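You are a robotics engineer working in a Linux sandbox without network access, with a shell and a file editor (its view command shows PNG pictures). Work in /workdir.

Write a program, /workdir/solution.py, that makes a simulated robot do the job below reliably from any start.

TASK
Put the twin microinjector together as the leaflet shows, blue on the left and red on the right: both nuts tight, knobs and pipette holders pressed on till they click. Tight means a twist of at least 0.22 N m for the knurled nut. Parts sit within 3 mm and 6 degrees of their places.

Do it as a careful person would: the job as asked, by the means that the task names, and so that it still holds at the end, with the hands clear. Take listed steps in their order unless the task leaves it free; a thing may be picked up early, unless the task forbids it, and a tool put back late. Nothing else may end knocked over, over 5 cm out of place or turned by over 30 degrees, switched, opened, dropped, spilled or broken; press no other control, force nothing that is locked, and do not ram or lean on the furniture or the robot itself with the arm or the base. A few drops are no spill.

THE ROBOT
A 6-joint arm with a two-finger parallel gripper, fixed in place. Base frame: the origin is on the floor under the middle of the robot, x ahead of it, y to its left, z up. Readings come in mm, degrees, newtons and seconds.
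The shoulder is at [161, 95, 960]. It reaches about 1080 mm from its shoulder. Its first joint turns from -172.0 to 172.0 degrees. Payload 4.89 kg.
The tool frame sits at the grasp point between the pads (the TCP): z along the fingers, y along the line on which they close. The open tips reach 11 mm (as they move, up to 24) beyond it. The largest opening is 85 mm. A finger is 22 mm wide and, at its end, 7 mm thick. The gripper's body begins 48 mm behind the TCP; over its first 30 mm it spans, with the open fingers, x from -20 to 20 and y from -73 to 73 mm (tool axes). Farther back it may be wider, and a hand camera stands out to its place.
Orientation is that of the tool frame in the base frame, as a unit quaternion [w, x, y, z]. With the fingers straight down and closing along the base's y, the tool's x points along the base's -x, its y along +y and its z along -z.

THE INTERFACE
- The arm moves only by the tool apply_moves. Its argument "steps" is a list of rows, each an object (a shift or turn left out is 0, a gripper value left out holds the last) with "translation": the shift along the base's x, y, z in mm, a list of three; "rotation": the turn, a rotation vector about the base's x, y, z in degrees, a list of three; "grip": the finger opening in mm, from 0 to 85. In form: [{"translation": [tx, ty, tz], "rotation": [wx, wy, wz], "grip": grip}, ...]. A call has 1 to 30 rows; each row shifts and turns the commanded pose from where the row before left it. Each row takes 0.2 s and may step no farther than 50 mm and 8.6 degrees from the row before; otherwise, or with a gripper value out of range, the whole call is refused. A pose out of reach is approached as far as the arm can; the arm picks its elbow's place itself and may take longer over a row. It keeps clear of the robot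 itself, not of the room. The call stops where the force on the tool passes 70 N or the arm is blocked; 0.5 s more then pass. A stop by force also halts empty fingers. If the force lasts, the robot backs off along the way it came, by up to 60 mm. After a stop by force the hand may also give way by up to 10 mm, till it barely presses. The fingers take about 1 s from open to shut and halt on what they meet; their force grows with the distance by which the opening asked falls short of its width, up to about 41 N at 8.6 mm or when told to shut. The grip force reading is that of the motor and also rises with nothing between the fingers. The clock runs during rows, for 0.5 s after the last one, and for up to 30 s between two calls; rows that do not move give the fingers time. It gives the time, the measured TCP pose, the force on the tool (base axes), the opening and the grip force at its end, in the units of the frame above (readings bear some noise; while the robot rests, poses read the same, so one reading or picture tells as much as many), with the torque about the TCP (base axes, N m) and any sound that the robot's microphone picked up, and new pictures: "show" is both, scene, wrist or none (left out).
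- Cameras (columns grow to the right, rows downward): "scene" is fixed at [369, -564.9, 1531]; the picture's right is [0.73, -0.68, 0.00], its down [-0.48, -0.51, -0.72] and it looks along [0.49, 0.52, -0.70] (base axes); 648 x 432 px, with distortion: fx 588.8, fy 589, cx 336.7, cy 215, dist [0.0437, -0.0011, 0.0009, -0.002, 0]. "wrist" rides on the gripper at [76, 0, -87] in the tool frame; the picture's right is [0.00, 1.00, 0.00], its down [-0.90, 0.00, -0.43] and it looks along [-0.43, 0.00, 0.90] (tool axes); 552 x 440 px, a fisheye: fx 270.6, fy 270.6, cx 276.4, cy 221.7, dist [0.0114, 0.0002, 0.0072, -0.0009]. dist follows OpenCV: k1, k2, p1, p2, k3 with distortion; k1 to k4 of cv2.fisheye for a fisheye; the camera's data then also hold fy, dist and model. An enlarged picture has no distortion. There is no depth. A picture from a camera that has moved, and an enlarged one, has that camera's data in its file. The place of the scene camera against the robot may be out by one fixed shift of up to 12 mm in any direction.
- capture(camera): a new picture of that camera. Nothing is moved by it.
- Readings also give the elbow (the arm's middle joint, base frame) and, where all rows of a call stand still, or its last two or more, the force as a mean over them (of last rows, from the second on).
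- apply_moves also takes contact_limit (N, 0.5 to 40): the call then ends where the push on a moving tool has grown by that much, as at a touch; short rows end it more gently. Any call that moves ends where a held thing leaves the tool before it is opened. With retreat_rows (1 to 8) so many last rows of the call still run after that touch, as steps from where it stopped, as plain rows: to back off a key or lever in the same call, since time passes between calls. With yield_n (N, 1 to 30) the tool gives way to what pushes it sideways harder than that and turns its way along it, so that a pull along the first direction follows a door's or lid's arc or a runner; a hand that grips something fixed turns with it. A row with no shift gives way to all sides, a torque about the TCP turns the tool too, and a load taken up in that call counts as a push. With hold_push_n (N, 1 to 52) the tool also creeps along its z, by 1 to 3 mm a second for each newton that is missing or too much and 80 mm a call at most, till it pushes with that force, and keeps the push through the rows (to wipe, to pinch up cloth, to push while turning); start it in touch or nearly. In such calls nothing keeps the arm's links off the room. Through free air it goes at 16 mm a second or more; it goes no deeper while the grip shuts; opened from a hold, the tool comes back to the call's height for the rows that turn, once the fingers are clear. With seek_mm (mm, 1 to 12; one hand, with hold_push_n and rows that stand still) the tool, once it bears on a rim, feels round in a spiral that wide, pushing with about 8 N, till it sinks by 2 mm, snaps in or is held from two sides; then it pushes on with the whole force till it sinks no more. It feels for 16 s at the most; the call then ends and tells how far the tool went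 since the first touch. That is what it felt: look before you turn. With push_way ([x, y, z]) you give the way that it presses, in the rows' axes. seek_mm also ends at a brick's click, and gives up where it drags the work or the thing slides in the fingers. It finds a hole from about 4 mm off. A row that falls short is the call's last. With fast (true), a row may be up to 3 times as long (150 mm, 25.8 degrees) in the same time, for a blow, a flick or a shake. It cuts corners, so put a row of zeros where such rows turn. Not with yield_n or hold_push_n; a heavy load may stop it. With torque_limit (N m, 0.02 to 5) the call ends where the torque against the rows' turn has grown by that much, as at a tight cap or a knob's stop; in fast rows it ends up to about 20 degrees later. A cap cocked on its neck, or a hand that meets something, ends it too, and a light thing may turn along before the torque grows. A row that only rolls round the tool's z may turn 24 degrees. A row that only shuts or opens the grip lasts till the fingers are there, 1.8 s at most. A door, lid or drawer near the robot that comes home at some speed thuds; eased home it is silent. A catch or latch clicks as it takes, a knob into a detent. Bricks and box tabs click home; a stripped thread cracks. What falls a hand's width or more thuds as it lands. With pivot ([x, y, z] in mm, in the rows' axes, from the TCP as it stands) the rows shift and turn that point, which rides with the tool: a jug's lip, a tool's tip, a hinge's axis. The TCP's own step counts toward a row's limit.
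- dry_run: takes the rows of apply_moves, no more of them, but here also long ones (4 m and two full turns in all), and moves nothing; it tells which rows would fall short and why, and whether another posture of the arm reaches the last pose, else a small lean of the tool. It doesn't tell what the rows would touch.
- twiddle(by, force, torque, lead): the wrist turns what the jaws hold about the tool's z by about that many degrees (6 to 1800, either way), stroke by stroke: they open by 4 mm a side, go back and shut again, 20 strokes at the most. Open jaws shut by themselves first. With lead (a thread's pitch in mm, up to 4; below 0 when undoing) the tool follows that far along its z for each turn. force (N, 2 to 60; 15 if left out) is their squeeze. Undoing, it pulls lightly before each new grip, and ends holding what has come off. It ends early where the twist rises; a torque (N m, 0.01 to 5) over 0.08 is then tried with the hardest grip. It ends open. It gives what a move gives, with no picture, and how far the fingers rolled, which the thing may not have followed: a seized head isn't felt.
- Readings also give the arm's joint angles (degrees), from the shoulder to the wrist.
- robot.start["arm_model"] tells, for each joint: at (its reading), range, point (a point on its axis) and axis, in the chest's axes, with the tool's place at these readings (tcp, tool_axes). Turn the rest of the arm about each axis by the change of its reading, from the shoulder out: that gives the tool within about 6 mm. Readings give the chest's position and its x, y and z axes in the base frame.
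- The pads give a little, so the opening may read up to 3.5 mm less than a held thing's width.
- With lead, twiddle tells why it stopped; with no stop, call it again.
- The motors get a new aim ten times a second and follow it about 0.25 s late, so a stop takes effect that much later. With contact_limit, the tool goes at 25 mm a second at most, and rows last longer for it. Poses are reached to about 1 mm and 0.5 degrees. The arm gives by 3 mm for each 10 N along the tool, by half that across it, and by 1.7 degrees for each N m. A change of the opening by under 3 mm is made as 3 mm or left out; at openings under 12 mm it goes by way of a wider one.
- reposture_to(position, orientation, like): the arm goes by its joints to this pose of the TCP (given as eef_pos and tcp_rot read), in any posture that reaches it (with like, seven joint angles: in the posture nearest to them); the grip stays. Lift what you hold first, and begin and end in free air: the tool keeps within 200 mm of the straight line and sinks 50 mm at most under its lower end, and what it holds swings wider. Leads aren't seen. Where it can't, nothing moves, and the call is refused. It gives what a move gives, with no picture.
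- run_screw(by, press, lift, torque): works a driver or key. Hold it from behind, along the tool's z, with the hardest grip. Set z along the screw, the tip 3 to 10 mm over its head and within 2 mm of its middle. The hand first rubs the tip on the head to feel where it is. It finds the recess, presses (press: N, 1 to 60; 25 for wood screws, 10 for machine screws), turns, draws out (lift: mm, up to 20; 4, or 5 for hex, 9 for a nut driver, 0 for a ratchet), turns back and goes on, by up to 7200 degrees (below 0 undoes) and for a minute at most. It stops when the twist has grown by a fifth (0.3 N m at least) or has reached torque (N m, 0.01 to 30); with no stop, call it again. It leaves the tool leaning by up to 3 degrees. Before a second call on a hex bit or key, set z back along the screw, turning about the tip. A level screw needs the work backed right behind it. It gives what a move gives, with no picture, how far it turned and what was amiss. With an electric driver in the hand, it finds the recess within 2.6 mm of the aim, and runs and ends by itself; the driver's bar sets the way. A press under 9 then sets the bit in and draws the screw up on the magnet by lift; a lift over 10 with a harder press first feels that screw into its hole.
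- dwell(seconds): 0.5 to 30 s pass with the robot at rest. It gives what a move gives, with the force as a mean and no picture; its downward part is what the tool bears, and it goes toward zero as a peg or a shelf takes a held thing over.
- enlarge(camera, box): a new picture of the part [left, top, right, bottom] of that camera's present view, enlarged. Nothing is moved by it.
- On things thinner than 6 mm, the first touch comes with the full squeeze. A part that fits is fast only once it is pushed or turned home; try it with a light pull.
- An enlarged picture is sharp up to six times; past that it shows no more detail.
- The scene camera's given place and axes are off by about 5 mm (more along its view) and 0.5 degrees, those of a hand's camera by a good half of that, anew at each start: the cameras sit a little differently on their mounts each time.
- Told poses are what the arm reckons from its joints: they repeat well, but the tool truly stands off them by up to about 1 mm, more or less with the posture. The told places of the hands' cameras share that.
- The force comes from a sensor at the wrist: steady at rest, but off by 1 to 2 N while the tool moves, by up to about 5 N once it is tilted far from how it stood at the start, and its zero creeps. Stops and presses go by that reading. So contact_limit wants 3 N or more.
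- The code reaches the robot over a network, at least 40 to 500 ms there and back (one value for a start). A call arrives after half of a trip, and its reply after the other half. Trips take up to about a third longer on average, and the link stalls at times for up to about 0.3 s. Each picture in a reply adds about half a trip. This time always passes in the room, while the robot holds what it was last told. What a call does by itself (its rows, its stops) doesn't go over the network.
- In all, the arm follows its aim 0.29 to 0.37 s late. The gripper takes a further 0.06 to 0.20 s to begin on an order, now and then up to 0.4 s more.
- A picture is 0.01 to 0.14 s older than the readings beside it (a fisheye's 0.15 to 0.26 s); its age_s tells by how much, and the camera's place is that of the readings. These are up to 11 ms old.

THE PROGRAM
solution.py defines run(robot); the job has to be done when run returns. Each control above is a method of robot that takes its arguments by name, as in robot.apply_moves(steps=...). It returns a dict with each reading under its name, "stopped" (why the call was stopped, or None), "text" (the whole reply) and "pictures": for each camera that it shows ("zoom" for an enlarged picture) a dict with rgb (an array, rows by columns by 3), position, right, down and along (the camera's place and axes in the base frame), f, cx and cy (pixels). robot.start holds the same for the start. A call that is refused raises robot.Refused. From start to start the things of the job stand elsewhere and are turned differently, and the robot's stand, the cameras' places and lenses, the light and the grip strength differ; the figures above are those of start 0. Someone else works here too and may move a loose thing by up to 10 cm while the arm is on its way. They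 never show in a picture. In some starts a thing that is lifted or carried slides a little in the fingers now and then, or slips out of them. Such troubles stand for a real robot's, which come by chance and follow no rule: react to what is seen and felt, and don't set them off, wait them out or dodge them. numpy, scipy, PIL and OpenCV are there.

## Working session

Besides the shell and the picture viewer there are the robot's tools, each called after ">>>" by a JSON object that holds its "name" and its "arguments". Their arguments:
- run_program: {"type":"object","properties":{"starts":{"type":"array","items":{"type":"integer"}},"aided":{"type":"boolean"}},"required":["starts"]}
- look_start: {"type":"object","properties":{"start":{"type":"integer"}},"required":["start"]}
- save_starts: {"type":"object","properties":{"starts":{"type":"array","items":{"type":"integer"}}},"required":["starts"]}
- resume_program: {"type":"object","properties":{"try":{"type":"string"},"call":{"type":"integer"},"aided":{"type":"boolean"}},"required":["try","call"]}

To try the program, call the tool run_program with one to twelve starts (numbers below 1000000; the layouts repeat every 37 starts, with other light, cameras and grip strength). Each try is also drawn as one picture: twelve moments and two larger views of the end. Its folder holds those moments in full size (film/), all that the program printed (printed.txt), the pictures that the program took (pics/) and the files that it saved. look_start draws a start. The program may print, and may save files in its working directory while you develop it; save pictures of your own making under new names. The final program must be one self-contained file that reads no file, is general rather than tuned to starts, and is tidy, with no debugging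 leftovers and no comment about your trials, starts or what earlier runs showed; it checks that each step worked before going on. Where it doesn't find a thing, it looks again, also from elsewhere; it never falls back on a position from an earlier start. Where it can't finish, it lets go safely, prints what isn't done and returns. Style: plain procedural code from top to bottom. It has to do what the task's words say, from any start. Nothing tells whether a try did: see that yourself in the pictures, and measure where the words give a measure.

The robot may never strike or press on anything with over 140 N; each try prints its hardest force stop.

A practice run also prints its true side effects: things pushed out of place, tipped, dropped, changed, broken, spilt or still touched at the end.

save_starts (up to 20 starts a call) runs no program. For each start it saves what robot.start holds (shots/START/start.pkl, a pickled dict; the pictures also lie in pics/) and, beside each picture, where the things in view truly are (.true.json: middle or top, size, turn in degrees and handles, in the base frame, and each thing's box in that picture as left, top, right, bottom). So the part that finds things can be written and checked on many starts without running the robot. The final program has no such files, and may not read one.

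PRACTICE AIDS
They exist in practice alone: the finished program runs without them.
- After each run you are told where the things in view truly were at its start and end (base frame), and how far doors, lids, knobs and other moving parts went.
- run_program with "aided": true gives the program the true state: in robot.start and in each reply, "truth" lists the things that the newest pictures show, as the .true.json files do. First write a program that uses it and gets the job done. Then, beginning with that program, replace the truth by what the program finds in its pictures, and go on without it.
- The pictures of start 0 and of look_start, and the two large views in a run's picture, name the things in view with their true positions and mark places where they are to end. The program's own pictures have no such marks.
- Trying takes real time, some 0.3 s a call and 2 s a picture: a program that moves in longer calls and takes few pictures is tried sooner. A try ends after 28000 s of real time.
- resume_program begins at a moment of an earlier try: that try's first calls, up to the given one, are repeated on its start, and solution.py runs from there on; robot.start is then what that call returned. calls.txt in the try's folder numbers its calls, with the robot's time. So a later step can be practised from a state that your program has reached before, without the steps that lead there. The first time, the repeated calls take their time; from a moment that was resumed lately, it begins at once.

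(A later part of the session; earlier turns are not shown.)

```bash
cd /workdir && ls && cat build.sh && wc -l src/* && cat src/a_head.py src/b_vision.py
```

```text
build.sh
cal0.py
cal12.npy
devlib.py
dv.py
ex1.py
ex2.py
ex3.py
ex4.py
ex5.py
ex6.py
ex7.py
ex8.py
grid.py
mont.py
ms.py
pics
prof.py
runs
shots
solution.py
src
start0
t1.py
t2.py
t3.py
t4.py
t5.py
t6.py
t7.py
t8.py
x1.py
x2.py
cd /workdir; cat src/[a-y]_*.py src/zz_dev.py $1 > solution.py; python -c "import solution"
  109 src/a_head.py
  230 src/b_vision.py
  207 src/c_arm.py
   77 src/d_look.py
  117 src/e_find.py
  140 src/f_grasp.py
  212 src/g_fit.py
   38 src/zz_dev.py
 1130 total
"""Assemble the twin microinjector as its leaflet shows.

The hand camera finds the base by its two coloured labels, is calibrated on them and then maps the loose parts by
matching their outlines. Each part is looked at again, gripped, measured in the fingers, fitted by feel and checked.
Lengths are in mm, angles in degrees, forces in N. A part's pose is the middle of its foot and its axis. The kit's
frame has its origin on the table under the middle of the base, x towards the leaflet and y towards the blue side.
"""
from functools import lru_cache
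from itertools import product
from types import SimpleNamespace

import cv2
import numpy as np
from scipy.optimize import least_squares
from scipy.spatial.transform import Rotation

UP = np.array([0.0, 0.0, 1.0])
SHOULDER = np.array([60.0, 0.0, 960.0])
TABLE = 735.0
SIDES = {"blue": 1, "red": -1}

# Where the kit's fixed features lie in its own frame; those of the base are given for the blue side.
BOARD, PLATE, STAND_FLOOR = 8.0, 30.0, 12.0
BASE_HALVES = (55.0, 95.0)
LABEL_X, LABEL_Y = (-36.0, -24.0), (10.9, 57.1)
SPIGOT, SOCKET = (16.0, 48.0), (-34.0, 76.0)
BOARD_X, BOARD_Y = (-80.0, 230.0), (-380.0, 380.0)
HOLDER_STANDS = {"blue": (135.0, 315.0), "red": (105.0, -240.0)}
TUBES = [(90.0, 170.0), (40.0, -310.0)]

# body: stacked cylinders (radius, from, to, bore); rims: circles (radius, height) that show as edges;
# marks: circles drawn as dark lines; face: the stretch of the body that is gripped and bears the colour.
SHAPES = {
    "ring": dict(body=[(13.5, 0, 8, 6.4)], face=0, score=0.7,
                 rims=[(13.5, 0.4), (13.5, 6.7), (6.4, 6.7), (6.4, 1.0)]),
    "barrel": dict(body=[(14.4, 0, 3, 6.4), (11.3, 3, 62, 6.4)], face=1, score=0.4,
                   rims=[(14.4, 0), (14.4, 2.6), (11.2, 62)], marks=[(11.3, z) for z in range(20, 57, 6)]),
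    "nut": dict(body=[(21.0, 0, 23, 17), (19.6, 23, 27, 12.4)], face=0, score=0.6,
                rims=[(21.0, 0), (19.6, 27), (12.4, 26.6)]),
    "piston": dict(body=[(6, 0, 40, 0), (11, 40, 52, 0), (4.5, 52, 62, 0)], face=1, score=0.5,
                   rims=[(6, 0.4), (11, 40), (11, 51.2), (4.5, 52), (4.5, 61)]),
    "knob": dict(body=[(20.5, 0, 16.5, 0), (19.1, 16.5, 18, 0)], face=0, score=0.6,
                 rims=[(20.5, 0), (19.1, 18), (11, 18.2)]),
    "holder": dict(body=[(3.7, 0, 18, 0), (6.6, 18, 50, 0), (2, 50, 82, 0), (3, 82, 92, 0)], face=1, score=0.45,
                   rims=[(3.7, 0.5), (6.6, 18), (5, 51), (3, 82), (3, 91)]),
}
# In the leaflet's order. mouth, rest, seat: the height of a part's foot where it enters its place, where it comes to
# bear and where it is home; pads: the stretch that the pads should cover; grip: the opening asked; push: the force.
FITS = {
    "ring": dict(at=SPIGOT, mouth=65, rest=46, seat=46, pads=(1.3, 8), grip=23.5, push=4),
    "barrel": dict(at=SPIGOT, mouth=65, rest=54, seat=54, pads=(26, 62), grip=18, push=6),
    "nut": dict(at=SPIGOT, mouth=116, rest=42, seat=35.5, pads=(12, 23), grip=35, push=4),
    "piston": dict(at=SPIGOT, mouth=116, rest=76, seat=76, pads=(41.5, 52), grip=13, push=16),
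    "knob": dict(at=SPIGOT, mouth=138, rest=128, seat=128, pads=(3, 16.5), grip=0, push=28),
    "holder": dict(at=SOCKET, mouth=50, rest=32, seat=32, pads=(22.5, 50), grip=0, push=40),
}
CLICKING = ("knob", "holder")
NUT_TORQUE = 0.3
STAND_OFF, HOVER = 65.0, 20.0
PARTS = {("ring", "orange"): 2, ("knob", "blue"): 1, ("knob", "red"): 1, ("piston", "blue"): 1, ("piston", "red"): 1,
         ("holder", "blue"): 1, ("holder", "red"): 1, ("nut", "plain"): 2, ("barrel", "plain"): 2}
PAINTS = ["orange", "blue", "red", "plain"]


class Trouble(Exception):
    """A step did not work out; the message says how."""


class Lost(Trouble):
    """Things are not where the map has them."""


def unit(v):
    return v / np.maximum(np.linalg.norm(v, axis=-1, keepdims=True), 1e-9)


def cross(a, b):
    return np.array([a[1] * b[2] - a[2] * b[1], a[2] * b[0] - a[0] * b[2], a[0] * b[1] - a[1] * b[0]], float)


def turn(axis, degrees):
    return Rotation.from_rotvec(np.asarray(axis, float) * degrees, degrees=True).as_matrix()


def angle(a, b):
    return np.degrees(np.arccos(np.clip(np.dot(a, b), -1, 1)))


def make_part(kind, paint, foot, axis=UP):
    return SimpleNamespace(kind=kind, paint=paint, foot=foot, axis=axis)


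def height(kind):
    return SHAPES[kind]["body"][-1][2]


def middle(part):
    return part.foot + part.axis * height(part.kind) / 2


def on_kit(kit, x, y, z):
    """Base-frame points from the kit's frame; kit is (x, y, turn, height of the table)."""
    c, s = np.cos(np.radians(kit[2])), np.sin(np.radians(kit[2]))
    return np.stack(np.broadcast_arrays(kit[0] + c * x - s * y, kit[1] + s * x + c * y, kit[3] + z), -1)


def in_kit(kit, points):
    return (points - kit[[0, 1, 3]]) @ turn(UP, kit[2])


# ---------------------------------------------------------------- pictures and outline matching

def make_view(picture, mount):
    """A picture with its camera, corrected by the mounting error (shift and turn in the camera's axes)."""
    axes = np.stack([picture["right"], picture["down"], picture["along"]], 1)
    return SimpleNamespace(rgb=picture["rgb"], eye=picture["position"] + axes @ mount[:3], f=picture["f"],
                           axes=axes @ turn(mount[3:], 1), centre=np.array([picture["cx"], picture["cy"]]),
                           fisheye=picture["dist"] if picture.get("model") == "fisheye" else None, maps={})


def project(view, points):
    q = (points - view.eye) @ view.axes
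    if view.fisheye is None:
        return view.f * q[..., :2] / q[..., 2:] + view.centre
    r = np.hypot(q[..., 0], q[..., 1]) + 1e-9
    t = np.arctan2(r, q[..., 2])
    t = t * np.polyval([*view.fisheye[::-1], 1], t * t)
    return view.f * q[..., :2] * (t / r)[..., None] + view.centre


def sample(image, pixels):
    return cv2.remap(image, pixels.astype(np.float32), None, cv2.INTER_LINEAR)


def paint_masks(rgb):
    """How far each pixel has each of PAINTS, from 0 to 1."""
    r, g, b = cv2.split(cv2.GaussianBlur(rgb.astype(np.float32), (0, 0), 0.8))
    warm = np.clip(((r - np.maximum(g, b)) / (r + g + 20) - 0.12) / 0.1, 0, 1)
    yellow = np.clip(((g - b) / (np.abs(r - b) + 5) - 0.11) / 0.08, 0, 1)
    blue = np.clip(((b - r) / (b + r + 20) - 0.24) / 0.12, 0, 1)
    return cv2.merge([warm * yellow, blue, warm * (1 - yellow), 1 - np.maximum(warm, blue)])


def crest(strength, cos2, sin2, noise):
    """The crests of a strength picture, evened out in contrast, as vectors of twice their normal's angle."""
    half = np.arctan2(sin2, cos2) / 2
    step = 2 * np.stack([np.cos(half), np.sin(half)], -1)
    grid = np.stack(np.meshgrid(np.arange(strength.shape[1]), np.arange(strength.shape[0])), -1)
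    sharp = np.maximum(strength - (sample(strength, grid + step) + sample(strength, grid - step)) / 2, 0)
    sharp /= cv2.dilate(sharp, np.ones((3, 3))) + noise
    sharp[:3] = sharp[-3:] = sharp[:, :3] = sharp[:, -3:] = 0
    return [sharp * np.cos(2 * half), sharp * np.sin(2 * half)]


def feature_maps(view, blur):
    """Edges and dark lines of a view, spread by so many pixels, and its paints; all in 255ths."""
    if not view.maps:
        image = cv2.GaussianBlur(np.log(view.rgb.astype(np.float32) + 25), (0, 0), 1.1)
        gx, gy = cv2.Sobel(image, -1, 1, 0) / 8, cv2.Sobel(image, -1, 0, 1) / 8
        xx, xy, yy = (gx * gx).mean(2), (gx * gy).mean(2), (gy * gy).mean(2)
        slope = np.sqrt(np.hypot(xx - yy, 2 * xy))
        edges = crest(slope, xx - yy, 2 * xy, 0.008)
        xx, xy, yy = (cv2.Sobel(image.mean(2), -1, *order) / 4 for order in ((2, 0), (1, 1), (0, 2)))
        valley = np.maximum((xx + yy + np.hypot(xx - yy, 2 * xy)) / 2 - 0.5 * slope, 0)
        view.maps["lines"] = np.int16(255 * cv2.merge(edges + crest(valley, xx - yy, 2 * xy, 0.008)))
        view.maps["paints"] = np.uint8(255 * cv2.GaussianBlur(paint_masks(view.rgb), (0, 0), 1.5))
    blur = 2 ** (max(round(2 * np.log2(blur)), -1) / 2)
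    if blur not in view.maps:
        lines = cv2.GaussianBlur(view.maps["lines"] * np.float32(np.hypot(blur, 1) / 255), (0, 0), blur)
        squares = lines * lines
        damping = 255 / np.sqrt(np.sqrt(1 + (squares[..., ::2] + squares[..., 1::2]) ** 2))
        view.maps[blur] = np.int16(lines * np.repeat(damping, 2, 2))
    return view.maps[blur], view.maps["paints"]


def in_picture(view, pixels):
    return ((pixels > 3) & (pixels < np.array(view.rgb.shape[1::-1]) - 4)).all(-1)


@lru_cache(None)
def outline_model(kind):
    """Sample points of a shape, with x towards the eye, and which of them show from each elevation."""
    shape = SHAPES[kind]
    rows = []
    for role, circles in (("rim", shape["rims"]), ("mark", shape.get("marks", []))):
        for r, z in circles:
            count = 4 * int(3 + r / 4)
            for a in (np.arange(count) + 0.5) * 2 * np.pi / count:
                size = r * 2 * np.pi / count
                rows.append((role, r * np.cos(a), r * np.sin(a), z, -size * np.sin(a), size * np.cos(a), 0))
    for r, z0, z1, _ in shape["body"]:
        count = int((z1 - z0) / 4.5)
        rows += [("side", 0, y, z0 + (k + 0.5) * (z1 - z0) / count, 0, 0, (z1 - z0) / count)
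                 for k in range(count) for y in (-r, r)]
    r, z0, z1, _ = shape["body"][shape["face"]]
    for a in np.radians(np.arange(15, 360, 30)):
        rows += [("paint", k * r * np.cos(a), k * r * np.sin(a), z, 0, 0, 0)
                 for k, z in ((0.78, z0), (1, (z0 + z1) / 2), (0.78, height(kind) if shape["face"] == 0 else z1))]
    role = np.array([row[0] for row in rows])
    numbers = np.array([row[1:] for row in rows], np.float32)
    points, tangents = numbers[:, :3], numbers[:, 3:]
    shown = []
    for elevation in np.radians(np.arange(-90, 96, 5)):
        eye = 250 * np.array([np.cos(elevation), 0, np.sin(elevation)]) + UP * height(kind) / 2
        ray = points[:, None] + unit(eye - points)[:, None] * np.arange(2, 90, 1.0)[:, None]
        radius, z = np.hypot(ray[..., 0], ray[..., 1]), ray[..., 2]
        hidden = np.zeros(len(points), bool)
        for r, z0, z1, bore in shape["body"][:1 if kind == "barrel" else None]:
            hidden |= ((radius < r - 0.3) & (radius > (bore + 0.3 if bore else -1)) & (z > z0) & (z < z1)).any(1)
        faint = (points[:, 0] < 0) & (kind == "barrel")
        shown.append(~hidden * np.where(faint, 0.5, 1))
    return role, points, tangents, np.array(shown, np.float32)


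def outline(view, kind, feet, axes):
    """For many poses of a shape: the pixels of its sample points, their tangents, and how far they show."""
    role, points, tangents, shown = outline_model(kind)
    feet, axes = ((feet - view.eye) @ view.axes).astype(np.float32), (axes @ view.axes).astype(np.float32)
    towards = -(feet + axes * np.float32(height(kind) / 2))
    along = (towards * axes).sum(1)
    across = towards - axes * along[:, None] + np.float32(1e-3)
    distance = np.linalg.norm(across, axis=1)
    frame = np.stack([unit(across), np.cross(axes, unit(across)), axes], 1)
    local = np.repeat(points[None], len(feet), 0)
    side = role == "side"
    grazing = np.minimum(np.abs(points[side, 1]) / distance[:, None], 1)
    local[:, side, 0] = np.abs(points[side, 1]) * grazing
    local[:, side, 1] *= np.sqrt(1 - grazing ** 2)
    q, t = local @ frame + feet[:, None], tangents @ frame
    flat = q[..., :2] / q[..., 2:]
    level = (np.degrees(np.arctan2(along, distance)) + 90) / 5
    low, share = level.astype(int), (level % 1)[:, None]
    weight = shown[low] * (1 - share) + shown[low + 1] * share
    return flat * np.float32(view.f) + view.centre.astype(np.float32), t[..., :2] - flat * t[..., 2:], weight


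def agreement(pairs, tangents):
    """How well sampled edge vectors run along the given tangents, and the tangents' lengths."""
    tx, ty = tangents[..., 0], tangents[..., 1]
    square = tx * tx + ty * ty + 1e-9
    return (pairs[..., 0] * (ty * ty - tx * tx) - pairs[..., 1] * 2 * tx * ty) / square, np.sqrt(square)


def part_score(views, kind, paint, feet, axes, slack):
    """How well the views show such a part at each pose, from 0 to 1, with edges up to slack mm off."""
    role = outline_model(kind)[0]
    total, cover = np.zeros(len(feet)), np.zeros(len(feet))
    middles = feet + axes * height(kind) / 2
    for view in views:
        chosen = np.flatnonzero(in_picture(view, project(view, middles)))
        for batch in (chosen[k:k + 2000] for k in range(0, len(chosen), 2000)):
            lines, paints = feature_maps(view, slack * view.f / np.median((middles[chosen] - view.eye) @ view.axes[:, 2]))
            pixels, tangents, weight = outline(view, kind, feet[batch], axes[batch])
            found = sample(lines, pixels) / np.float32(255)
            match, length = agreement(np.where((role == "mark")[:, None], found[..., 2:], found[..., :2]), tangents)
            length *= weight / (length * weight).sum(1, keepdims=True)
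            patch = weight[:, role == "paint"] + 1e-3
            colour = sample(paints, pixels[:, role == "paint"])[..., PAINTS.index(paint)] / 255
            total[batch] += (match * length).sum(1) * np.clip((colour * patch).sum(1) / patch.sum(1) / 0.6, 0.05, 1)
            cover[batch] += (length * in_picture(view, pixels)).sum(1)
    return total / np.maximum(cover, min(len(views), 3) * 0.9)


def climb(score, start, steps, slacks, count=240):
    """Maximise score(trials, slack) by drawing trials round the best ones; the rows of steps span the search."""
    random = np.random.default_rng(0)
    steps = np.array(steps, float)
    centre, spread = np.zeros(len(steps)), np.eye(len(steps))
    for slack in slacks:
        for _ in range(5):
            draws = centre + random.standard_normal((count, len(steps))) @ np.linalg.cholesky(spread).T
            best = draws[np.argsort(-score(start + draws @ steps, slack))[:count // 8]]
            spread = 0.3 * spread + 0.8 * (best - centre).T @ (best - centre) / len(best)
            centre = best.mean(0)
    result = start + centre @ steps
    return result, score(result[None], slacks[-1])[0]


def fit_part(views, part, shifts, tilts, slacks=(1.5, 0.8, 0.4, 0.25), doubt=None):
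    """The part at the nearby pose that suits the views best; doubt(feet, axes) is taken off the score."""
    half = height(part.kind) / 2

    def score(trials, slack):
        axes = unit(trials[:, 3:])
        feet = trials[:, :3] - axes * half
        return part_score(views, part.kind, part.paint, feet, axes, slack) - (doubt(feet, axes) if doubt else 0)

    steps = [[*v, 0, 0, 0] for v in shifts] + [[0, 0, 0, *np.radians(v)] for v in tilts]
    best, _ = climb(score, np.r_[middle(part), part.axis], steps, slacks)
    axis = unit(best[3:])
    found = make_part(part.kind, part.paint, best[:3] - axis * half, axis)
    found.score = seen(views, found)
    return found


def seen(views, part, slack=0.6):
    return part_score(views, part.kind, part.paint, part.foot[None], part.axis[None], slack)[0]


def fit_labels(view, kit, reach, rise=0.0):
    """The kit pose that suits the labels in a view best, sought about reach mm round kit, and its score."""
    (x0, x1), (y0, y1) = LABEL_X, LABEL_Y
    rows = [(x, y * side, 0, 1) for side in (1, -1) for x in (x0, x1) for y in np.linspace(y0 + 2, y1 - 2, 12)]
    rows += [(x, y * side, 1, 0) for side in (1, -1) for y in (y0, y1) for x in np.linspace(x0 + 2, x1 - 2, 6)]
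    x, y, dx, dy = np.array(rows).T
    inside = np.linspace(y0 + 4, y1 - 4, 5)

    def score(trials, slack):
        lines, paints = feature_maps(view, slack * view.f / np.linalg.norm(on_kit(kit, x0, 0, PLATE) - view.eye))
        kits = trials.T[..., None]
        here, ahead = (project(view, on_kit(kits, x + k * dx, y + k * dy, PLATE)) for k in (0, 1))
        edges = agreement(sample(lines, here) / 255, ahead - here)[0].mean(1)
        colour = sum(sample(paints, project(view, on_kit(kits, (x0 + x1) / 2, inside * side, PLATE)))
                     [..., PAINTS.index(paint)].mean(1) for paint, side in SIDES.items()) / 510
        return edges * (0.5 + 0.5 * colour) + 0.2 * (colour - 1)

    steps = np.diag([reach, reach, reach * 0.7, rise])[:4 if rise else 3]
    return climb(score, kit, steps, [v for v in (3, 1.5, 0.7) if v <= reach] + [0.4, 0.3])


def spot_labels(view):
    """Rough kit poses from pairs of a blue and a red patch that lie like the labels on a pale plate."""
    x, y = np.meshgrid(np.arange(-450, 451, 1.5), np.arange(-450, 451, 1.5))
    ground = np.stack([x + view.eye[0], y + view.eye[1], np.full_like(x, TABLE + PLATE)], -1)
    masks = paint_masks(sample(view.rgb, project(view, ground)))
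    patches = []
    for paint in SIDES:
        _, _, stats, centres = cv2.connectedComponentsWithStats(np.uint8(masks[..., PAINTS.index(paint)] > 0.4))
        areas = stats[:, cv2.CC_STAT_AREA] * 1.5 ** 2
        patches.append(centres[(areas > 200) & (areas < 1000)] * 1.5 - 450 + view.eye[:2])
    kits = []
    for blue, red in product(*patches):
        if abs(np.linalg.norm(blue - red) - sum(LABEL_Y)) < 7:
            yaw = np.degrees(np.arctan2(red[0] - blue[0], blue[1] - red[1]))
            kit = np.r_[on_kit([*(blue + red) / 2, yaw, TABLE], -np.mean(LABEL_X), 0, 0)[:2], yaw, TABLE]
            plate, board = (sample(view.rgb, project(view, on_kit(kit, *np.meshgrid(xs, ys), z)))[..., 0]
                            for xs, ys, z in (([-12, 45], [-15, 0, 15], PLATE), ([90, 130], [-90, -30, 30, 90], BOARD)))
            kits.append((np.median(plate) / (np.median(board) + 5), kit))
    return [kit for contrast, kit in sorted(kits, key=lambda entry: -entry[0]) if contrast > 1.2]
```

```bash
cd /workdir && cat src/c_arm.py src/d_look.py
```

```text
# ---------------------------------------------------------------- the arm, the hand and what stands in their way

def wrist_frame(p, z):
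    """For a tool at p pointing along z: the arm's sideways axis and the tool's x at zero roll."""
    offset = p - 242 * z - SHOULDER
    swing = np.arctan2(offset[1], offset[0]) - np.arcsin(min(133.5 / np.hypot(offset[0], offset[1]), 1))
    sideways = np.array([-np.sin(swing), np.cos(swing), 0])
    return sideways, unit(cross(sideways, z))


def tool_roll(p, R):
    x = wrist_frame(p, R[:, 2])[1]
    return np.degrees(np.arctan2(R[:, 0] @ cross(R[:, 2], x), R[:, 0] @ x))


def tool_axes(yaw, lean):
    """The tool pointing down, then leant towards the heading yaw; the camera is on its near side."""
    return turn(UP, yaw) @ turn([0, 1, 0], -lean) @ np.diag([-1.0, 1.0, -1.0])


def wrist_points(p, R):
    """Points along the wrist, ending on the forearm, in the plane of the shoulder."""
    sideways, x = wrist_frame(p, R[:, 2])
    wrist = p - 242 * R[:, 2]
    return np.array([p - 190 * R[:, 2], wrist] + [wrist + 99.7 * x - k * sideways for k in (0, 67, 133.5)])


def reachable(p, R, stretch=806):
    sideways = wrist_frame(p, R[:, 2])[0]
    return (260 < np.linalg.norm(wrist_points(p, R)[-1] - SHOULDER) < stretch and abs(R[:, 2] @ sideways) < 0.85
            and R[:, 2] @ cross(sideways, UP) > -0.75 and abs(tool_roll(p, R)) < 165)


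def fingertip(gap):
    """How far the tips reach beyond the TCP at an opening."""
    return np.sqrt(56.7 ** 2 - (gap / 2 - 5.5) ** 2) - 32


@lru_cache(None)
def hand_points(gap):
    """Points on the hand's skin in the tool frame: pads, fingers, links, body, cable box and camera."""
    y, tip = gap / 2, fingertip(gap)
    boxes = [((-11, 11), (y, y + 7.5), (tip - 38, tip), 4), ((-7.5, 7.5), (y + 7.5, y + 13.5), (tip - 42, tip - 6.5), 6),
             ((-14, 14), (y + 2, y + 33), (tip - 58, tip - 44), 8), ((-19.5, 19.5), (18, 63 + y / 4), (-100, tip - 56), 12),
             ((-19.5, 19.5), (0, 20), (-99, -48.5), 8), ((-36, 36), (0, 36), (-155, -99), 15),
             ((-54, -30), (0, 15), (-123, -82), 12), ((30, 98), (0, 14), (-117, -82), 12)]
    points = []
    for *spans, step in boxes:
        grid = np.array(list(product(*(np.linspace(a, b, int(np.ceil((b - a) / step)) + 1) for a, b in spans))))
        points.append(grid[(np.isclose(grid, grid.min(0)) | np.isclose(grid, grid.max(0))).any(1)])
    return np.vstack(points + [block * [1, -1, 1] for block in points])


def frame_along(axis):
    across = unit(cross(axis, UP if abs(axis[2]) < 0.9 else [0, 1, 0]))
    return np.stack([across, cross(axis, across), axis], 1)


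def part_points(part):
    """Points on the skin of a part."""
    around = np.radians(np.arange(0, 360, 20))
    local = [(r * np.cos(a), r * np.sin(a), z) for r, z0, z1, _ in SHAPES[part.kind]["body"]
             for z in np.linspace(z0, z1, int((z1 - z0) / 10) + 2) for a in around]
    return part.foot + np.array(local) @ frame_along(part.axis).T


def part_solids(part, margin):
    """A solid is (middle, axes, half sizes, is round, the margin wanted round it)."""
    return [(part.foot + part.axis * (z0 + z1) / 2, frame_along(part.axis), (r, r, (z1 - z0) / 2), True, margin)
            for r, z0, z1, _ in SHAPES[part.kind]["body"]]


def fixed_solids(kit, base):
    """The table and the board, then the base, the stands, the leaflet and the wall behind it."""
    def block(frame, xs, ys, zs, margin):
        halves = np.ptp([xs, ys, zs], 1) / 2
        return on_kit(frame, *np.mean([xs, ys, zs], 1)), turn(UP, frame[2]), halves, False, margin

    def post(frame, x, y, radius, top, margin):
        return on_kit(frame, x, y, top / 2), np.eye(3), (radius, radius, top / 2), True, margin

    solids = [block(kit, (-2000, 2000), (-2000, 2000), (-400, 0), 0.9), block(kit, BOARD_X, BOARD_Y, (-20, BOARD), 0.9),
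              block(base, *np.outer(BASE_HALVES, (-1, 1)), (0, PLATE), 2), block(kit, (440, 900), (-900, 900), (0, 900), 10),
              (on_kit(kit, 352, -20, 112), turn(UP, kit[2]) @ turn([0, 1, 0], 29), (42, 212, 152), False, 10)]
    solids += [post(kit, x, y, 10, 52, 3) for x, y in TUBES]
    solids += [post(kit, x, y, 9, 28, 1.5) for x, y in HOLDER_STANDS.values()]
    for side in SIDES.values():
        solids += [post(base, x, y * side, radius, top, margin) for (x, y), radius, top, margin in
                   ((SPIGOT, 16.5, 46, 0.5), (SPIGOT, 6, 65, 0.5), (SOCKET, 9, 50, 1.5))]
    return solids


def known_solids(job, without=None):
    return [solid for parts, margin in ((job.loose, 2.5), (job.fitted.values(), 1))
            for part in parts if part is not without for solid in part_solids(part, margin)]


def as_arrays(solids):
    return [np.array(column) for column in zip(*solids)]


def obstacles(job, without=None, extra=()):
    """All that is known to stand about; while the parts are not mapped, also a slab as tall as any of them."""
    slab = [] if job.mapped else [(on_kit(job.kit, 0, 0, 0), np.eye(3), (2000, 2000, 105), False, 0)]
    return as_arrays(fixed_solids(job.kit, job.base) + known_solids(job, without) + slab + list(extra))


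def gaps(points, solids):
    """For each solid and point, the distance between them beyond the solid's margin."""
    middles, axes, halves, rounds, margins = solids
    x, y, z = (np.abs(np.float32(way @ points.T - np.sum(way * middles, 1)[:, None])) for way in np.moveaxis(axes, 2, 0))
    x[rounds], y[rounds] = np.sqrt(x[rounds] ** 2 + y[rounds] ** 2), -1e4
    x, y, z = (values - np.float32(halves[:, k, None]) for k, values in enumerate((x, y, z)))
    outside = np.sqrt(sum(np.maximum(values, 0) ** 2 for values in (x, y, z)))
    return outside + np.minimum(np.maximum(np.maximum(x, y), z), 0) - np.float32(margins[:, None])


def clearance(p, R, skin, solids):
    """The least room round the wrist and the given points of the tool frame."""
    return min(gaps(p + skin @ R.T, solids).min(), gaps(wrist_points(p, R), solids).min() - 65)


def carried(job, p=None, R=None):
    """The held part in the base frame, with the tool as it stands or at the given pose."""
    p, R = (job.p, job.R) if p is None else (p, R)
    return make_part(job.held.kind, job.held.paint, p + R @ job.held.foot, R @ job.held.axis)


def glide(start, end, step):
    """Poses on the way from start to end, the end included, that keep the last joint within its range."""
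    (p0, R0), (p1, R1) = start, end
    roll0, roll1 = tool_roll(p0, R0), tool_roll(p1, R1)
    count = int(max(np.linalg.norm(p1 - p0) / step, abs(roll1 - roll0) / 8, angle(R0[:, 2], R1[:, 2]) / 8)) + 1
    while True:
        poses = []
        for share in np.linspace(0, 1, count + 1):
            p, z = p0 + share * (p1 - p0), unit(R0[:, 2] + share * (R1[:, 2] - R0[:, 2]))
            x = turn(z, roll0 + share * (roll1 - roll0)) @ wrist_frame(p, z)[1]
            poses.append((p, np.stack([x, cross(z, x), z], 1)))
        if all(np.linalg.norm(row["rotation"]) < 8.4 for row in rows_along(poses)):
            return poses[1:]
        count += 1


def rows_along(poses):
    return [{"translation": (p1 - p0).tolist(), "rotation": Rotation.from_matrix(R1 @ R0.T).as_rotvec(True).tolist()}
            for (p0, R0), (p1, R1) in zip(poses, poses[1:])]


def note(job, reply):
    """Keep what a reply tells of the arm."""
    job.reply, job.p = reply, np.array(reply["eef_pos"], float)
    job.R = Rotation.from_quat(np.roll(reply["tcp_rot"], -1)).as_matrix()
    job.force = np.array(reply.get("mean force", reply["wrist_force"]), float)
    job.clicked = job.clicked or any(sound in str(reply.get("heard")) for sound in ("snap", "click"))
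    return reply


def send(job, rows, rest=1, **options):
    """Run rows and let the arm settle; returns why it stopped early, if it did."""
    rows = rows + [{}] * rest
    for k in range(0, len(rows), 30):
        reply = note(job, job.robot.apply_moves(steps=rows[k:k + 30], **options))
        if reply["stopped"]:
            return reply["stopped"]
    return None


def shift(job, way, step=40, **options):
    """A straight move in rows of about step mm."""
    count = int(np.linalg.norm(way) / step) + 1
    return send(job, [{"translation": (way / count).tolist()}] * count, **options)


def set_grip(job, gap):
    job.gap = int(round(gap))
    send(job, [{"grip": float(gap)}], rest=0)


def route(job, p, R, step):
    """Poses that lead to a goal, rising only as high as it takes to pass all that stands about."""
    solids = obstacles(job)
    skin = np.vstack([hand_points(job.gap)] + ([part_points(job.held)] if job.held else []))
    wanted = min(12, clearance(p, R, skin, solids) - 0.5)
    inward = unit((SHOULDER - (job.p + p) / 2) * [1, 1, 0])
    for level, pull in product(np.arange(min(job.p[2], p[2]), job.kit[3] + 460, 15), (0, 50, 120)):
        corners = [(job.p, job.R)] + [(q + (UP + inward * pull / 200) * max(level - q[2], 0), axes)
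                                      for q, axes in ((job.p, job.R), (p, R))] + [(p, R)]
        if all(reachable(*pose, 812) and clearance(*pose, skin, solids) > wanted
               for pose in [corners[1]] + glide(corners[1], corners[2], 15)):
            legs = [glide(a, b, step) + [b] for a, b in zip(corners, corners[1:]) if not np.allclose(a[0], b[0])
                    or not np.allclose(a[1], b[1])]
            return corners[:1] + [pose for leg in legs for pose in leg]
    raise Trouble("there is no free way for the hand")


def travel(job, p, R):
    """Go to a pose through free air."""
    for _ in range(3):
        stop = send(job, rows_along(route(job, p, R, 30 if job.held else 48)))
        if stop:
            raise Trouble(f"the move was cut short: {stop}")
        if np.linalg.norm(job.p - p) < 4:
            return
    raise Trouble("the arm does not get to where it is sent")


# ---------------------------------------------------------------- looking about

def hand_camera(job):
    """The hand camera's data for the pose at which the tool stands."""
    camera = dict(job.camera, position=job.p + job.R @ job.camera["position"])
    camera.update({name: job.R @ job.camera[name] for name in ("right", "down", "along")})
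    return camera


def zoom(job, point, width):
    """An enlarged picture, about width pixels of the hand camera wide, round a point."""
    column, row = project(make_view(hand_camera(job), job.mount), point)
    rows, columns = job.camera["rgb"].shape[:2]
    left, top = int(np.clip(column - width / 2, 0, columns - width)), int(np.clip(row - width / 2, 0, rows - width))
    reply = job.robot.enlarge(camera="wrist", box=[left, top, left + width, top + width])
    return reply["pictures"]["zoom"]


def look(job, point, yaw, slant, distance, width, row=130):
    """Picture a point from a heading relative to the kit, slant degrees off plumb, so that it shows in that row."""
    off_axis = (row - job.camera["cy"]) / job.camera["f"]
    ray = job.camera["along"] * np.cos(off_axis) + job.camera["down"] * np.sin(off_axis)
    solids = obstacles(job)
    for farther, flatter, straighter in product((1, 1.2, 1.5), (0, 8, 16, 24, -10), (1, 0.6)):
        R = tool_axes(job.kit[2] + yaw * straighter, slant + flatter - angle(ray, UP))
        p = point - R @ (job.camera["position"] + ray * distance * farther)
        if reachable(p, R, 800) and clearance(p, R, hand_points(job.gap), solids) > 10:
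            travel(job, p, R)
            return zoom(job, point, int(width / farther))
    return None


def views_of(job, point, yaws, slant, distance, width):
    pictures = [look(job, point, yaw, slant, distance, width) for yaw in yaws]
    return [make_view(picture, job.mount) for picture in pictures if picture]


def find_kit(job):
    """Sweep the table from high up until the labels of the base are seen."""
    bearing = np.degrees(np.arctan2(*(job.p - SHOULDER)[1::-1]))
    for radius, swing in product((560, 680), (0, 30, -30, 60, -60)):
        heading = bearing + swing * (-1 if bearing > 0 else 1)
        p = SHOULDER + turn(UP, heading) @ [radius, 0, 130]
        send(job, rows_along([(job.p, job.R)] + glide((job.p, job.R), (p, tool_axes(heading, 0)), 48)), rest=2)
        wide = make_view(job.robot.capture(camera="wrist")["pictures"]["wrist"], job.mount)
        for kit in spot_labels(wide):
            kit, score = fit_labels(make_view(zoom(job, on_kit(kit, LABEL_X[0], 0, PLATE), 160), job.mount), kit, 6, 6)
            if score > 0.45:
                job.kit = job.base = kit
                return
    raise Trouble("the base is not to be seen")


def calibrate(job):
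    """Work out how the hand camera sits on its mount, and the kit's pose, from the labels seen from several sides."""
    corners = np.array([(x, y * side, PLATE) for x in LABEL_X for y in LABEL_Y for side in (1, -1)]).T
    sightings = []
    for yaw, slant, distance, row in ((0, 20, 300, 130), (-55, 8, 250, 90), (-45, 38, 270, 200), (0, 25, 235, 215),
                                      (45, 38, 270, 200), (55, 8, 250, 90)):
        picture = look(job, on_kit(job.kit, LABEL_X[0], 0, PLATE), yaw, slant, distance, 48000 // distance, row)
        if picture:
            view = make_view(picture, job.mount)
            kit, score = fit_labels(view, job.kit, 5, 4)
            if score > 0.5:
                job.kit = job.base = kit
                sightings.append((picture, project(view, on_kit(kit, *corners))))
    if len(sightings) < 3:
        raise Trouble("the labels of the base cannot be measured")

    def misfit(x):
        errors = [project(make_view(picture, x[:6]), on_kit(x[6:], *corners)) - pixels for picture, pixels in sightings]
        return np.r_[np.ravel(errors) / 2, x[:3] / 2.5, x[3:6] / 0.3, 4 * np.arctan((x[9] - TABLE) / 1.5)]

    best = least_squares(misfit, np.r_[job.mount, job.kit]).x
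    job.mount, job.kit, job.base = best[:6], best[6:], best[6:]
```

```bash
cd /workdir && cat src/e_find.py src/f_grasp.py
```

```text
def ground(job, points):
    """The height of what lies under each point: the base's plate, the board or the table."""
    x, y, _ = np.moveaxis(in_kit(job.kit, points), -1, 0)
    on_board = (x > BOARD_X[0]) & (x < BOARD_X[1]) & (np.abs(y) < BOARD_Y[1])
    on_plate = (np.abs(in_kit(job.base, points)[..., :2]) < BASE_HALVES).all(-1)
    return job.kit[3] + np.where(on_plate, PLATE, BOARD * on_board)


def face_middle(kind):
    return np.mean(SHAPES[kind]["body"][SHAPES[kind]["face"]][1:3])


def rest_height(kind, tilt):
    """How high the middle of a part's face lies over the ground when it rests at that tilt."""
    sin, cos = np.sin(np.radians(tilt)), np.cos(np.radians(tilt))
    return max(r * sin - (z - face_middle(kind)) * cos for r, *ends, _ in SHAPES[kind]["body"] for z in ends)


def clutter(views, paint, points):
    """How much curved outline of a paint the views show round each point."""
    total, cover = np.zeros(len(points)), np.zeros(len(points))
    for view in views:
        if paint not in view.maps:
            paints = cv2.dilate(feature_maps(view, 2)[1][..., PAINTS.index(paint)], np.ones((5, 5))) / np.float32(255)
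            edges = view.maps["lines"][..., :2] / np.float32(255)
            strength = np.linalg.norm(edges, axis=2)
            spread = cv2.GaussianBlur(cv2.resize(np.dstack([edges, strength]) * (strength ** 2 * paints)[..., None], None,
                                                 fx=0.25, fy=0.25, interpolation=cv2.INTER_AREA), (0, 0), 3.5)
            view.maps[paint] = spread[..., 2] - np.linalg.norm(spread[..., :2], axis=2)
        pixels = project(view, points)
        inside = in_picture(view, pixels) & ((points - view.eye) @ view.axes[:, 2] > 0)
        columns, rows = np.int32(pixels[inside] / 4).T
        total[inside] += np.sqrt(np.maximum(view.maps[paint][rows, columns], 0))
        cover += inside
    return total / np.maximum(cover, 3)


def settle(job, views, part):
    """Refine a rough pose; a part that all but stands upright on the ground or in its stand is taken to do so."""
    part = fit_part(views, part, np.eye(3) * 2.5, frame_along(part.axis).T[:2] * 7, (2, 1.2, 0.7, 0.4))
    floor = ground(job, part.foot)
    if part.kind == "holder":
        floor = job.kit[3] + STAND_FLOOR
    if angle(part.axis, UP) < 9 and abs(part.foot[2] - floor) < 3:
        return fit_part(views, make_part(part.kind, part.paint, np.r_[middle(part)[:2], floor]), np.eye(3)[:2], [], (0.7, 0.4))
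    return part


def candidates(job, views, kind, paint, tilts, area):
    """The few places and poses in an area at which the views best show such a part, best first."""
    spots = on_kit(job.kit, *np.meshgrid(*(np.arange(*span, 3.5) for span in area)), 0).reshape(-1, 3)
    spots[:, 2] = ground(job, spots)
    solids = as_arrays(fixed_solids(job.kit, job.base)[2:] + known_solids(job))
    feet, axes = [], []
    for tilt, headings in tilts:
        faces = spots + UP * rest_height(kind, tilt)
        faces = faces[np.argsort(-clutter(views, paint, faces))[:5000 if paint == "plain" else 400]]
        faces = faces[gaps(faces, solids).min(0) > -2]
        for heading in np.linspace(0, 360, headings, endpoint=False):
            axis = turn(UP, job.kit[2] + heading) @ turn([0, 1, 0], tilt) @ UP
            feet.append(faces - axis * face_middle(kind))
            axes.append(np.tile(axis, (len(faces), 1)))
    if kind == "holder":
        feet.append(on_kit(job.kit, *HOLDER_STANDS[paint], STAND_FLOOR)[None])
        axes.append(UP[None])
    feet, axes = np.vstack(feet), np.vstack(axes)
    scores = part_score(views, kind, paint, feet, axes, 2)
    found = []
    for _ in range(PARTS[kind, paint] + len(tilts)):
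        best = np.argmax(scores)
        found.append(settle(job, views, make_part(kind, paint, feet[best], axes[best])))
        scores[(np.linalg.norm(feet - feet[best], axis=1) < 20) & (axes @ axes[best] > 0.8)] = -1
    return sorted(found, key=lambda part: -part.score)


def missing(job, kind, paint):
    return PARTS[kind, paint] - sum((p.kind, p.paint) == (kind, paint) for p in job.loose + list(job.fitted.values()))


def close_look(job, part):
    views = views_of(job, middle(part), (-40, 5, 50), 40, 190, 100 + height(part.kind))
    return settle(job, views, part) if len(views) > 1 else part


def map_parts(job, views, area):
    """Add the parts that the views show to the map: first those that stand, then those that lean or lie."""
    for tilts in ([(0, 1)], [(0, 1), (22, 8), (90, 24), (180, 1)]):
        for kind, paint in PARTS:
            usual = SHAPES[kind]["score"]
            for part in candidates(job, views, kind, paint, tilts, area) if missing(job, kind, paint) else []:
                taken = known_solids(job)
                log("  cand", kind, paint, round(part.score, 2), in_kit(job.kit, middle(part)), round(angle(part.axis, UP)))
                if (not missing(job, kind, paint) or part.score < 0.2 * usual
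                        or taken and gaps(part_points(part), as_arrays(taken)).min() < -5):
                    continue
                if part.score < 0.5 * usual or part.axis[2] < 1:
                    part = close_look(job, part)
                    log("    close", round(part.score, 2), in_kit(job.kit, middle(part)), round(angle(part.axis, UP)))
                if part.score > 0.5 * usual:
                    job.loose.append(part)


def survey(job):
    """Map the loose parts afresh; for those that do not show, look again from other sides and farther afield."""
    job.loose, job.mapped = [], False
    for xs, ys, yaws, area in (((-10, 180), (-330, -110, 110, 330), (-40, 0, 40), ((-160, 290), (-480, 480))),
                               ((-140, 30, 200), (-500, -300, -100, 100, 300, 500), (-70, 15, 70), ((-280, 380), (-640, 640)))):
        views = []
        for k, (y, x) in enumerate((y, x) for n, y in enumerate(ys) for x in xs[::(-1) ** n]):
            views += views_of(job, on_kit(job.kit, x, y, 25), yaws[::(-1) ** k], 34, 295, 240)
        map_parts(job, views, area)
        if not any(missing(job, *sort) for sort in PARTS):
            job.mapped = True
            return
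    raise Trouble("not to be found: " + ", ".join(f"{paint} {kind}" for kind, paint in PARTS if missing(job, kind, paint)))


# ---------------------------------------------------------------- choosing a grasp and picking up

def width(kind):
    return 2 * SHAPES[kind]["body"][SHAPES[kind]["face"]][0]


def holds(part):
    """Ways to have a part in the fingers, as (cost, lean, its pose in the tool frame), best first."""
    low, high = FITS[part.kind]["pads"]
    _, z0, z1, _ = SHAPES[part.kind]["body"][SHAPES[part.kind]["face"]]
    tip, half = fingertip(width(part.kind)), (high - low) / 2
    ways = []
    for lean, aside, depth in product((-90, *range(-72, 73, 8), 90), (0, -4, 4, -7, 7), (half, 0.7 * half, 0.4 * half, 0)):
        axis = UP @ tool_axes(0, lean)
        foot = np.array([aside, 0, tip - depth]) - axis * (low + half)
        x, _, z = (foot + axis * np.arange(z0 + 0.25, z1, 0.5)[:, None]).T
        cover = 0.5 * np.sum((np.abs(x) < 9.5) & (z < tip) & (z > tip - 38))
        if cover >= 3:
            cost = 0.3 * abs(lean) + 0.5 * abs(aside) + 20 * max(1 - cover / (2 * half), 0) + 3 * (1 - depth / half)
            ways.append((cost, lean, make_part(part.kind, part.paint, foot, axis)))
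    return sorted(ways, key=lambda way: way[0])


def poses_round(part, held):
    """Tool poses, all round the part's axis, at which a part held that way is at the part's pose."""
    for roll in range(0, 360, 15):
        R = frame_along(part.axis) @ turn(UP, roll) @ frame_along(held.axis).T
        yield part.foot - R @ held.foot, R


def crowding(p, R, kind, opening, others, with_part):
    """The cost of gripping at a pose and of the open hand's way in and out; infinite if anything is in the way."""
    shut = hand_points(int(width(kind)))
    room = gaps(p + shut @ R.T, others).min(1)
    if room.min() < 0 or clearance(p, R, shut[:1], others) < 0:
        return np.inf
    for back in (0, 12, 25, 45, STAND_OFF):
        around = gaps(p - back * R[:, 2] + hand_points(opening) @ R.T, with_part).min(1)
        if around.min() < 0:
            return np.inf
        room = np.minimum(room, around[:len(room)])
    return 0.25 * np.sum(np.maximum(6 - room[2:], 0) ** 2)


def plan_release(job, held, goal, rise, without=None):
    """The best (p, R, opening) for leaving a held part at a goal that it comes down to by rise mm, or None."""
    others, with_part = obstacles(job, without), obstacles(job, without, part_solids(goal, 0.5))
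    plans = [(0.04 * angle(-R[:, 0], turn(UP, job.base[2])[:, 0]), p, R) for p, R in poses_round(goal, held)
             if reachable(p, R) and reachable(p + UP * rise, R) and reachable(p - STAND_OFF * R[:, 2], R)]
    least, best = np.inf, None
    opening = int(width(held.kind) + 9)
    for total, p, R in sorted(plans, key=lambda plan: plan[0]):
        if total < least:
            total += crowding(p, R, held.kind, opening, others, with_part)
        if total < least:
            least, best = total, (p, R, opening)
    return best


def plan_grasp(job, part, goal, rise):
    """The best (p, R, opening) for gripping a part so that it can be left at the goal, or None."""
    others, with_part = obstacles(job, part), obstacles(job, part, part_solids(part, 1))
    least, best = np.inf, None
    for cost, _, held in holds(part):
        if cost > least:
            break
        picks = []
        for p, R in poses_round(part, held):
            if reachable(p, R, 800) and reachable(p - STAND_OFF * R[:, 2], R) and reachable(p + UP * 60, R):
                picks += [(cost + 0.02 * abs(tool_roll(p, R) + 10) + extra, p, R, int(width(part.kind) + play))
                          for play, extra in ((14, 0), (8, 3))]
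        releasable = False
        for total, p, R, opening in sorted(picks, key=lambda pick: pick[0]):
            if total < least:
                total += crowding(p, R, part.kind, opening, others, with_part)
            if total < least:
                releasable = releasable or plan_release(job, held, goal, rise, part)
                if not releasable:
                    break
                least, best = total, (p, R, opening)
    log("plan", part.kind, least, best and (round(angle(-best[1][:, 2], part.axis)), round(angle(-best[1][:, 2], UP)), round(tool_roll(*best[:2])), best[2]))
    return best


def holding(job):
    return job.held is not None and abs(job.reply["finger_gap"] - width(job.held.kind) + 0.7) < 3.7 and job.reply["grip_force"] > 1.5


def pick_up(job, part, grasp):
    """Look at the part once more from just off the grasp, then take it and lift it."""
    p, R, opening = grasp
    set_grip(job, opening)
    travel(job, p - STAND_OFF * R[:, 2], R)
    view = make_view(zoom(job, middle(part), 100 + height(part.kind)), job.mount)
    found = fit_part([view], part, np.eye(3)[:2] * 1.5, [], (1.2, 0.7, 0.4))
    log("pre", part.kind, found.score, found.foot - part.foot, middle(found), truth_of(found))
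    if found.score < 0.35 * SHAPES[part.kind]["score"] or np.linalg.norm(found.foot - part.foot) > 4:
        raise Lost(f"the {part.kind} is no longer where it was seen")
    p = p + found.foot - part.foot
    shift(job, p - (STAND_OFF - 5) * R[:, 2] - job.p)
    shift(job, p - job.p, step=5, contact_limit=5)
    if np.linalg.norm(p - job.p) > 3:
        shift(job, -STAND_OFF * R[:, 2])
        raise Lost(f"the fingers met something on their way to the {part.kind}")
    set_grip(job, FITS[part.kind]["grip"])
    across = np.array([1, 0, 1])
    job.held = make_part(part.kind, part.paint, (found.foot - job.p) @ job.R * across, unit(part.axis @ job.R * across))
    job.loose = [other for other in job.loose if other is not part]
    log("grip", job.reply["finger_gap"], job.reply["grip_force"], job.force, job.p - p, job.held.foot)
    if not holding(job):
        job.held = None
        set_grip(job, opening)
        shift(job, -STAND_OFF * R[:, 2])
        raise Lost(f"the fingers did not close on the {part.kind} as they should")
    if shift(job, UP * 30, step=8) or not holding(job):
        raise Trouble(f"the {part.kind} did not come up with the fingers")


def measure_held(job):
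    """See how the part sits in the fingers; returns how far its foot is from where it was thought to be."""
    part = carried(job)
    view = make_view(zoom(job, job.p + job.R[:, 2] * 22, 170), job.mount)
    x, y, z = job.R.T

    def doubt(feet, axes):
        off = ((feet - part.foot) ** 2).sum(1) / 1.2 ** 2 + ((axes - part.axis) ** 2).sum(1) / np.radians(2) ** 2
        return 0.08 * off / (1 + off)

    fits = [fit_part([view], part, [x * reach, z * reach, y * 0.4], [cross(y, part.axis) * reach * 2], slacks, doubt)
            for reach, slacks in ((0.7, (0.5, 0.3, 0.2)), (4, (2, 1, 0.5, 0.3, 0.2)))]
    found = fits[1] if fits[1].score > fits[0].score + 0.05 else fits[0]
    free = fit_part([view], found, [x, z, y * 0.4], [cross(y, part.axis) * 2], (0.5, 0.3, 0.2))
    log("held", part.kind, *[(round(float(f.score), 2), np.round((f.foot - part.foot) @ job.R, 1).tolist(), round(float(np.degrees(cross(part.axis, f.axis) @ y)), 1)) for f in fits + [free]], middle(found), truth_of(found))
    DEV["held"].append((len(DEV["pics"]) - 1, part, job.R.copy()))
    if found.score < 0.35 * SHAPES[part.kind]["score"] or not holding(job):
        raise Trouble(f"the {part.kind} is not to be made out in the fingers")
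    job.held = make_part(part.kind, part.paint, (found.foot - job.p) @ job.R, found.axis @ job.R)
    return np.linalg.norm(found.foot - part.foot)
```

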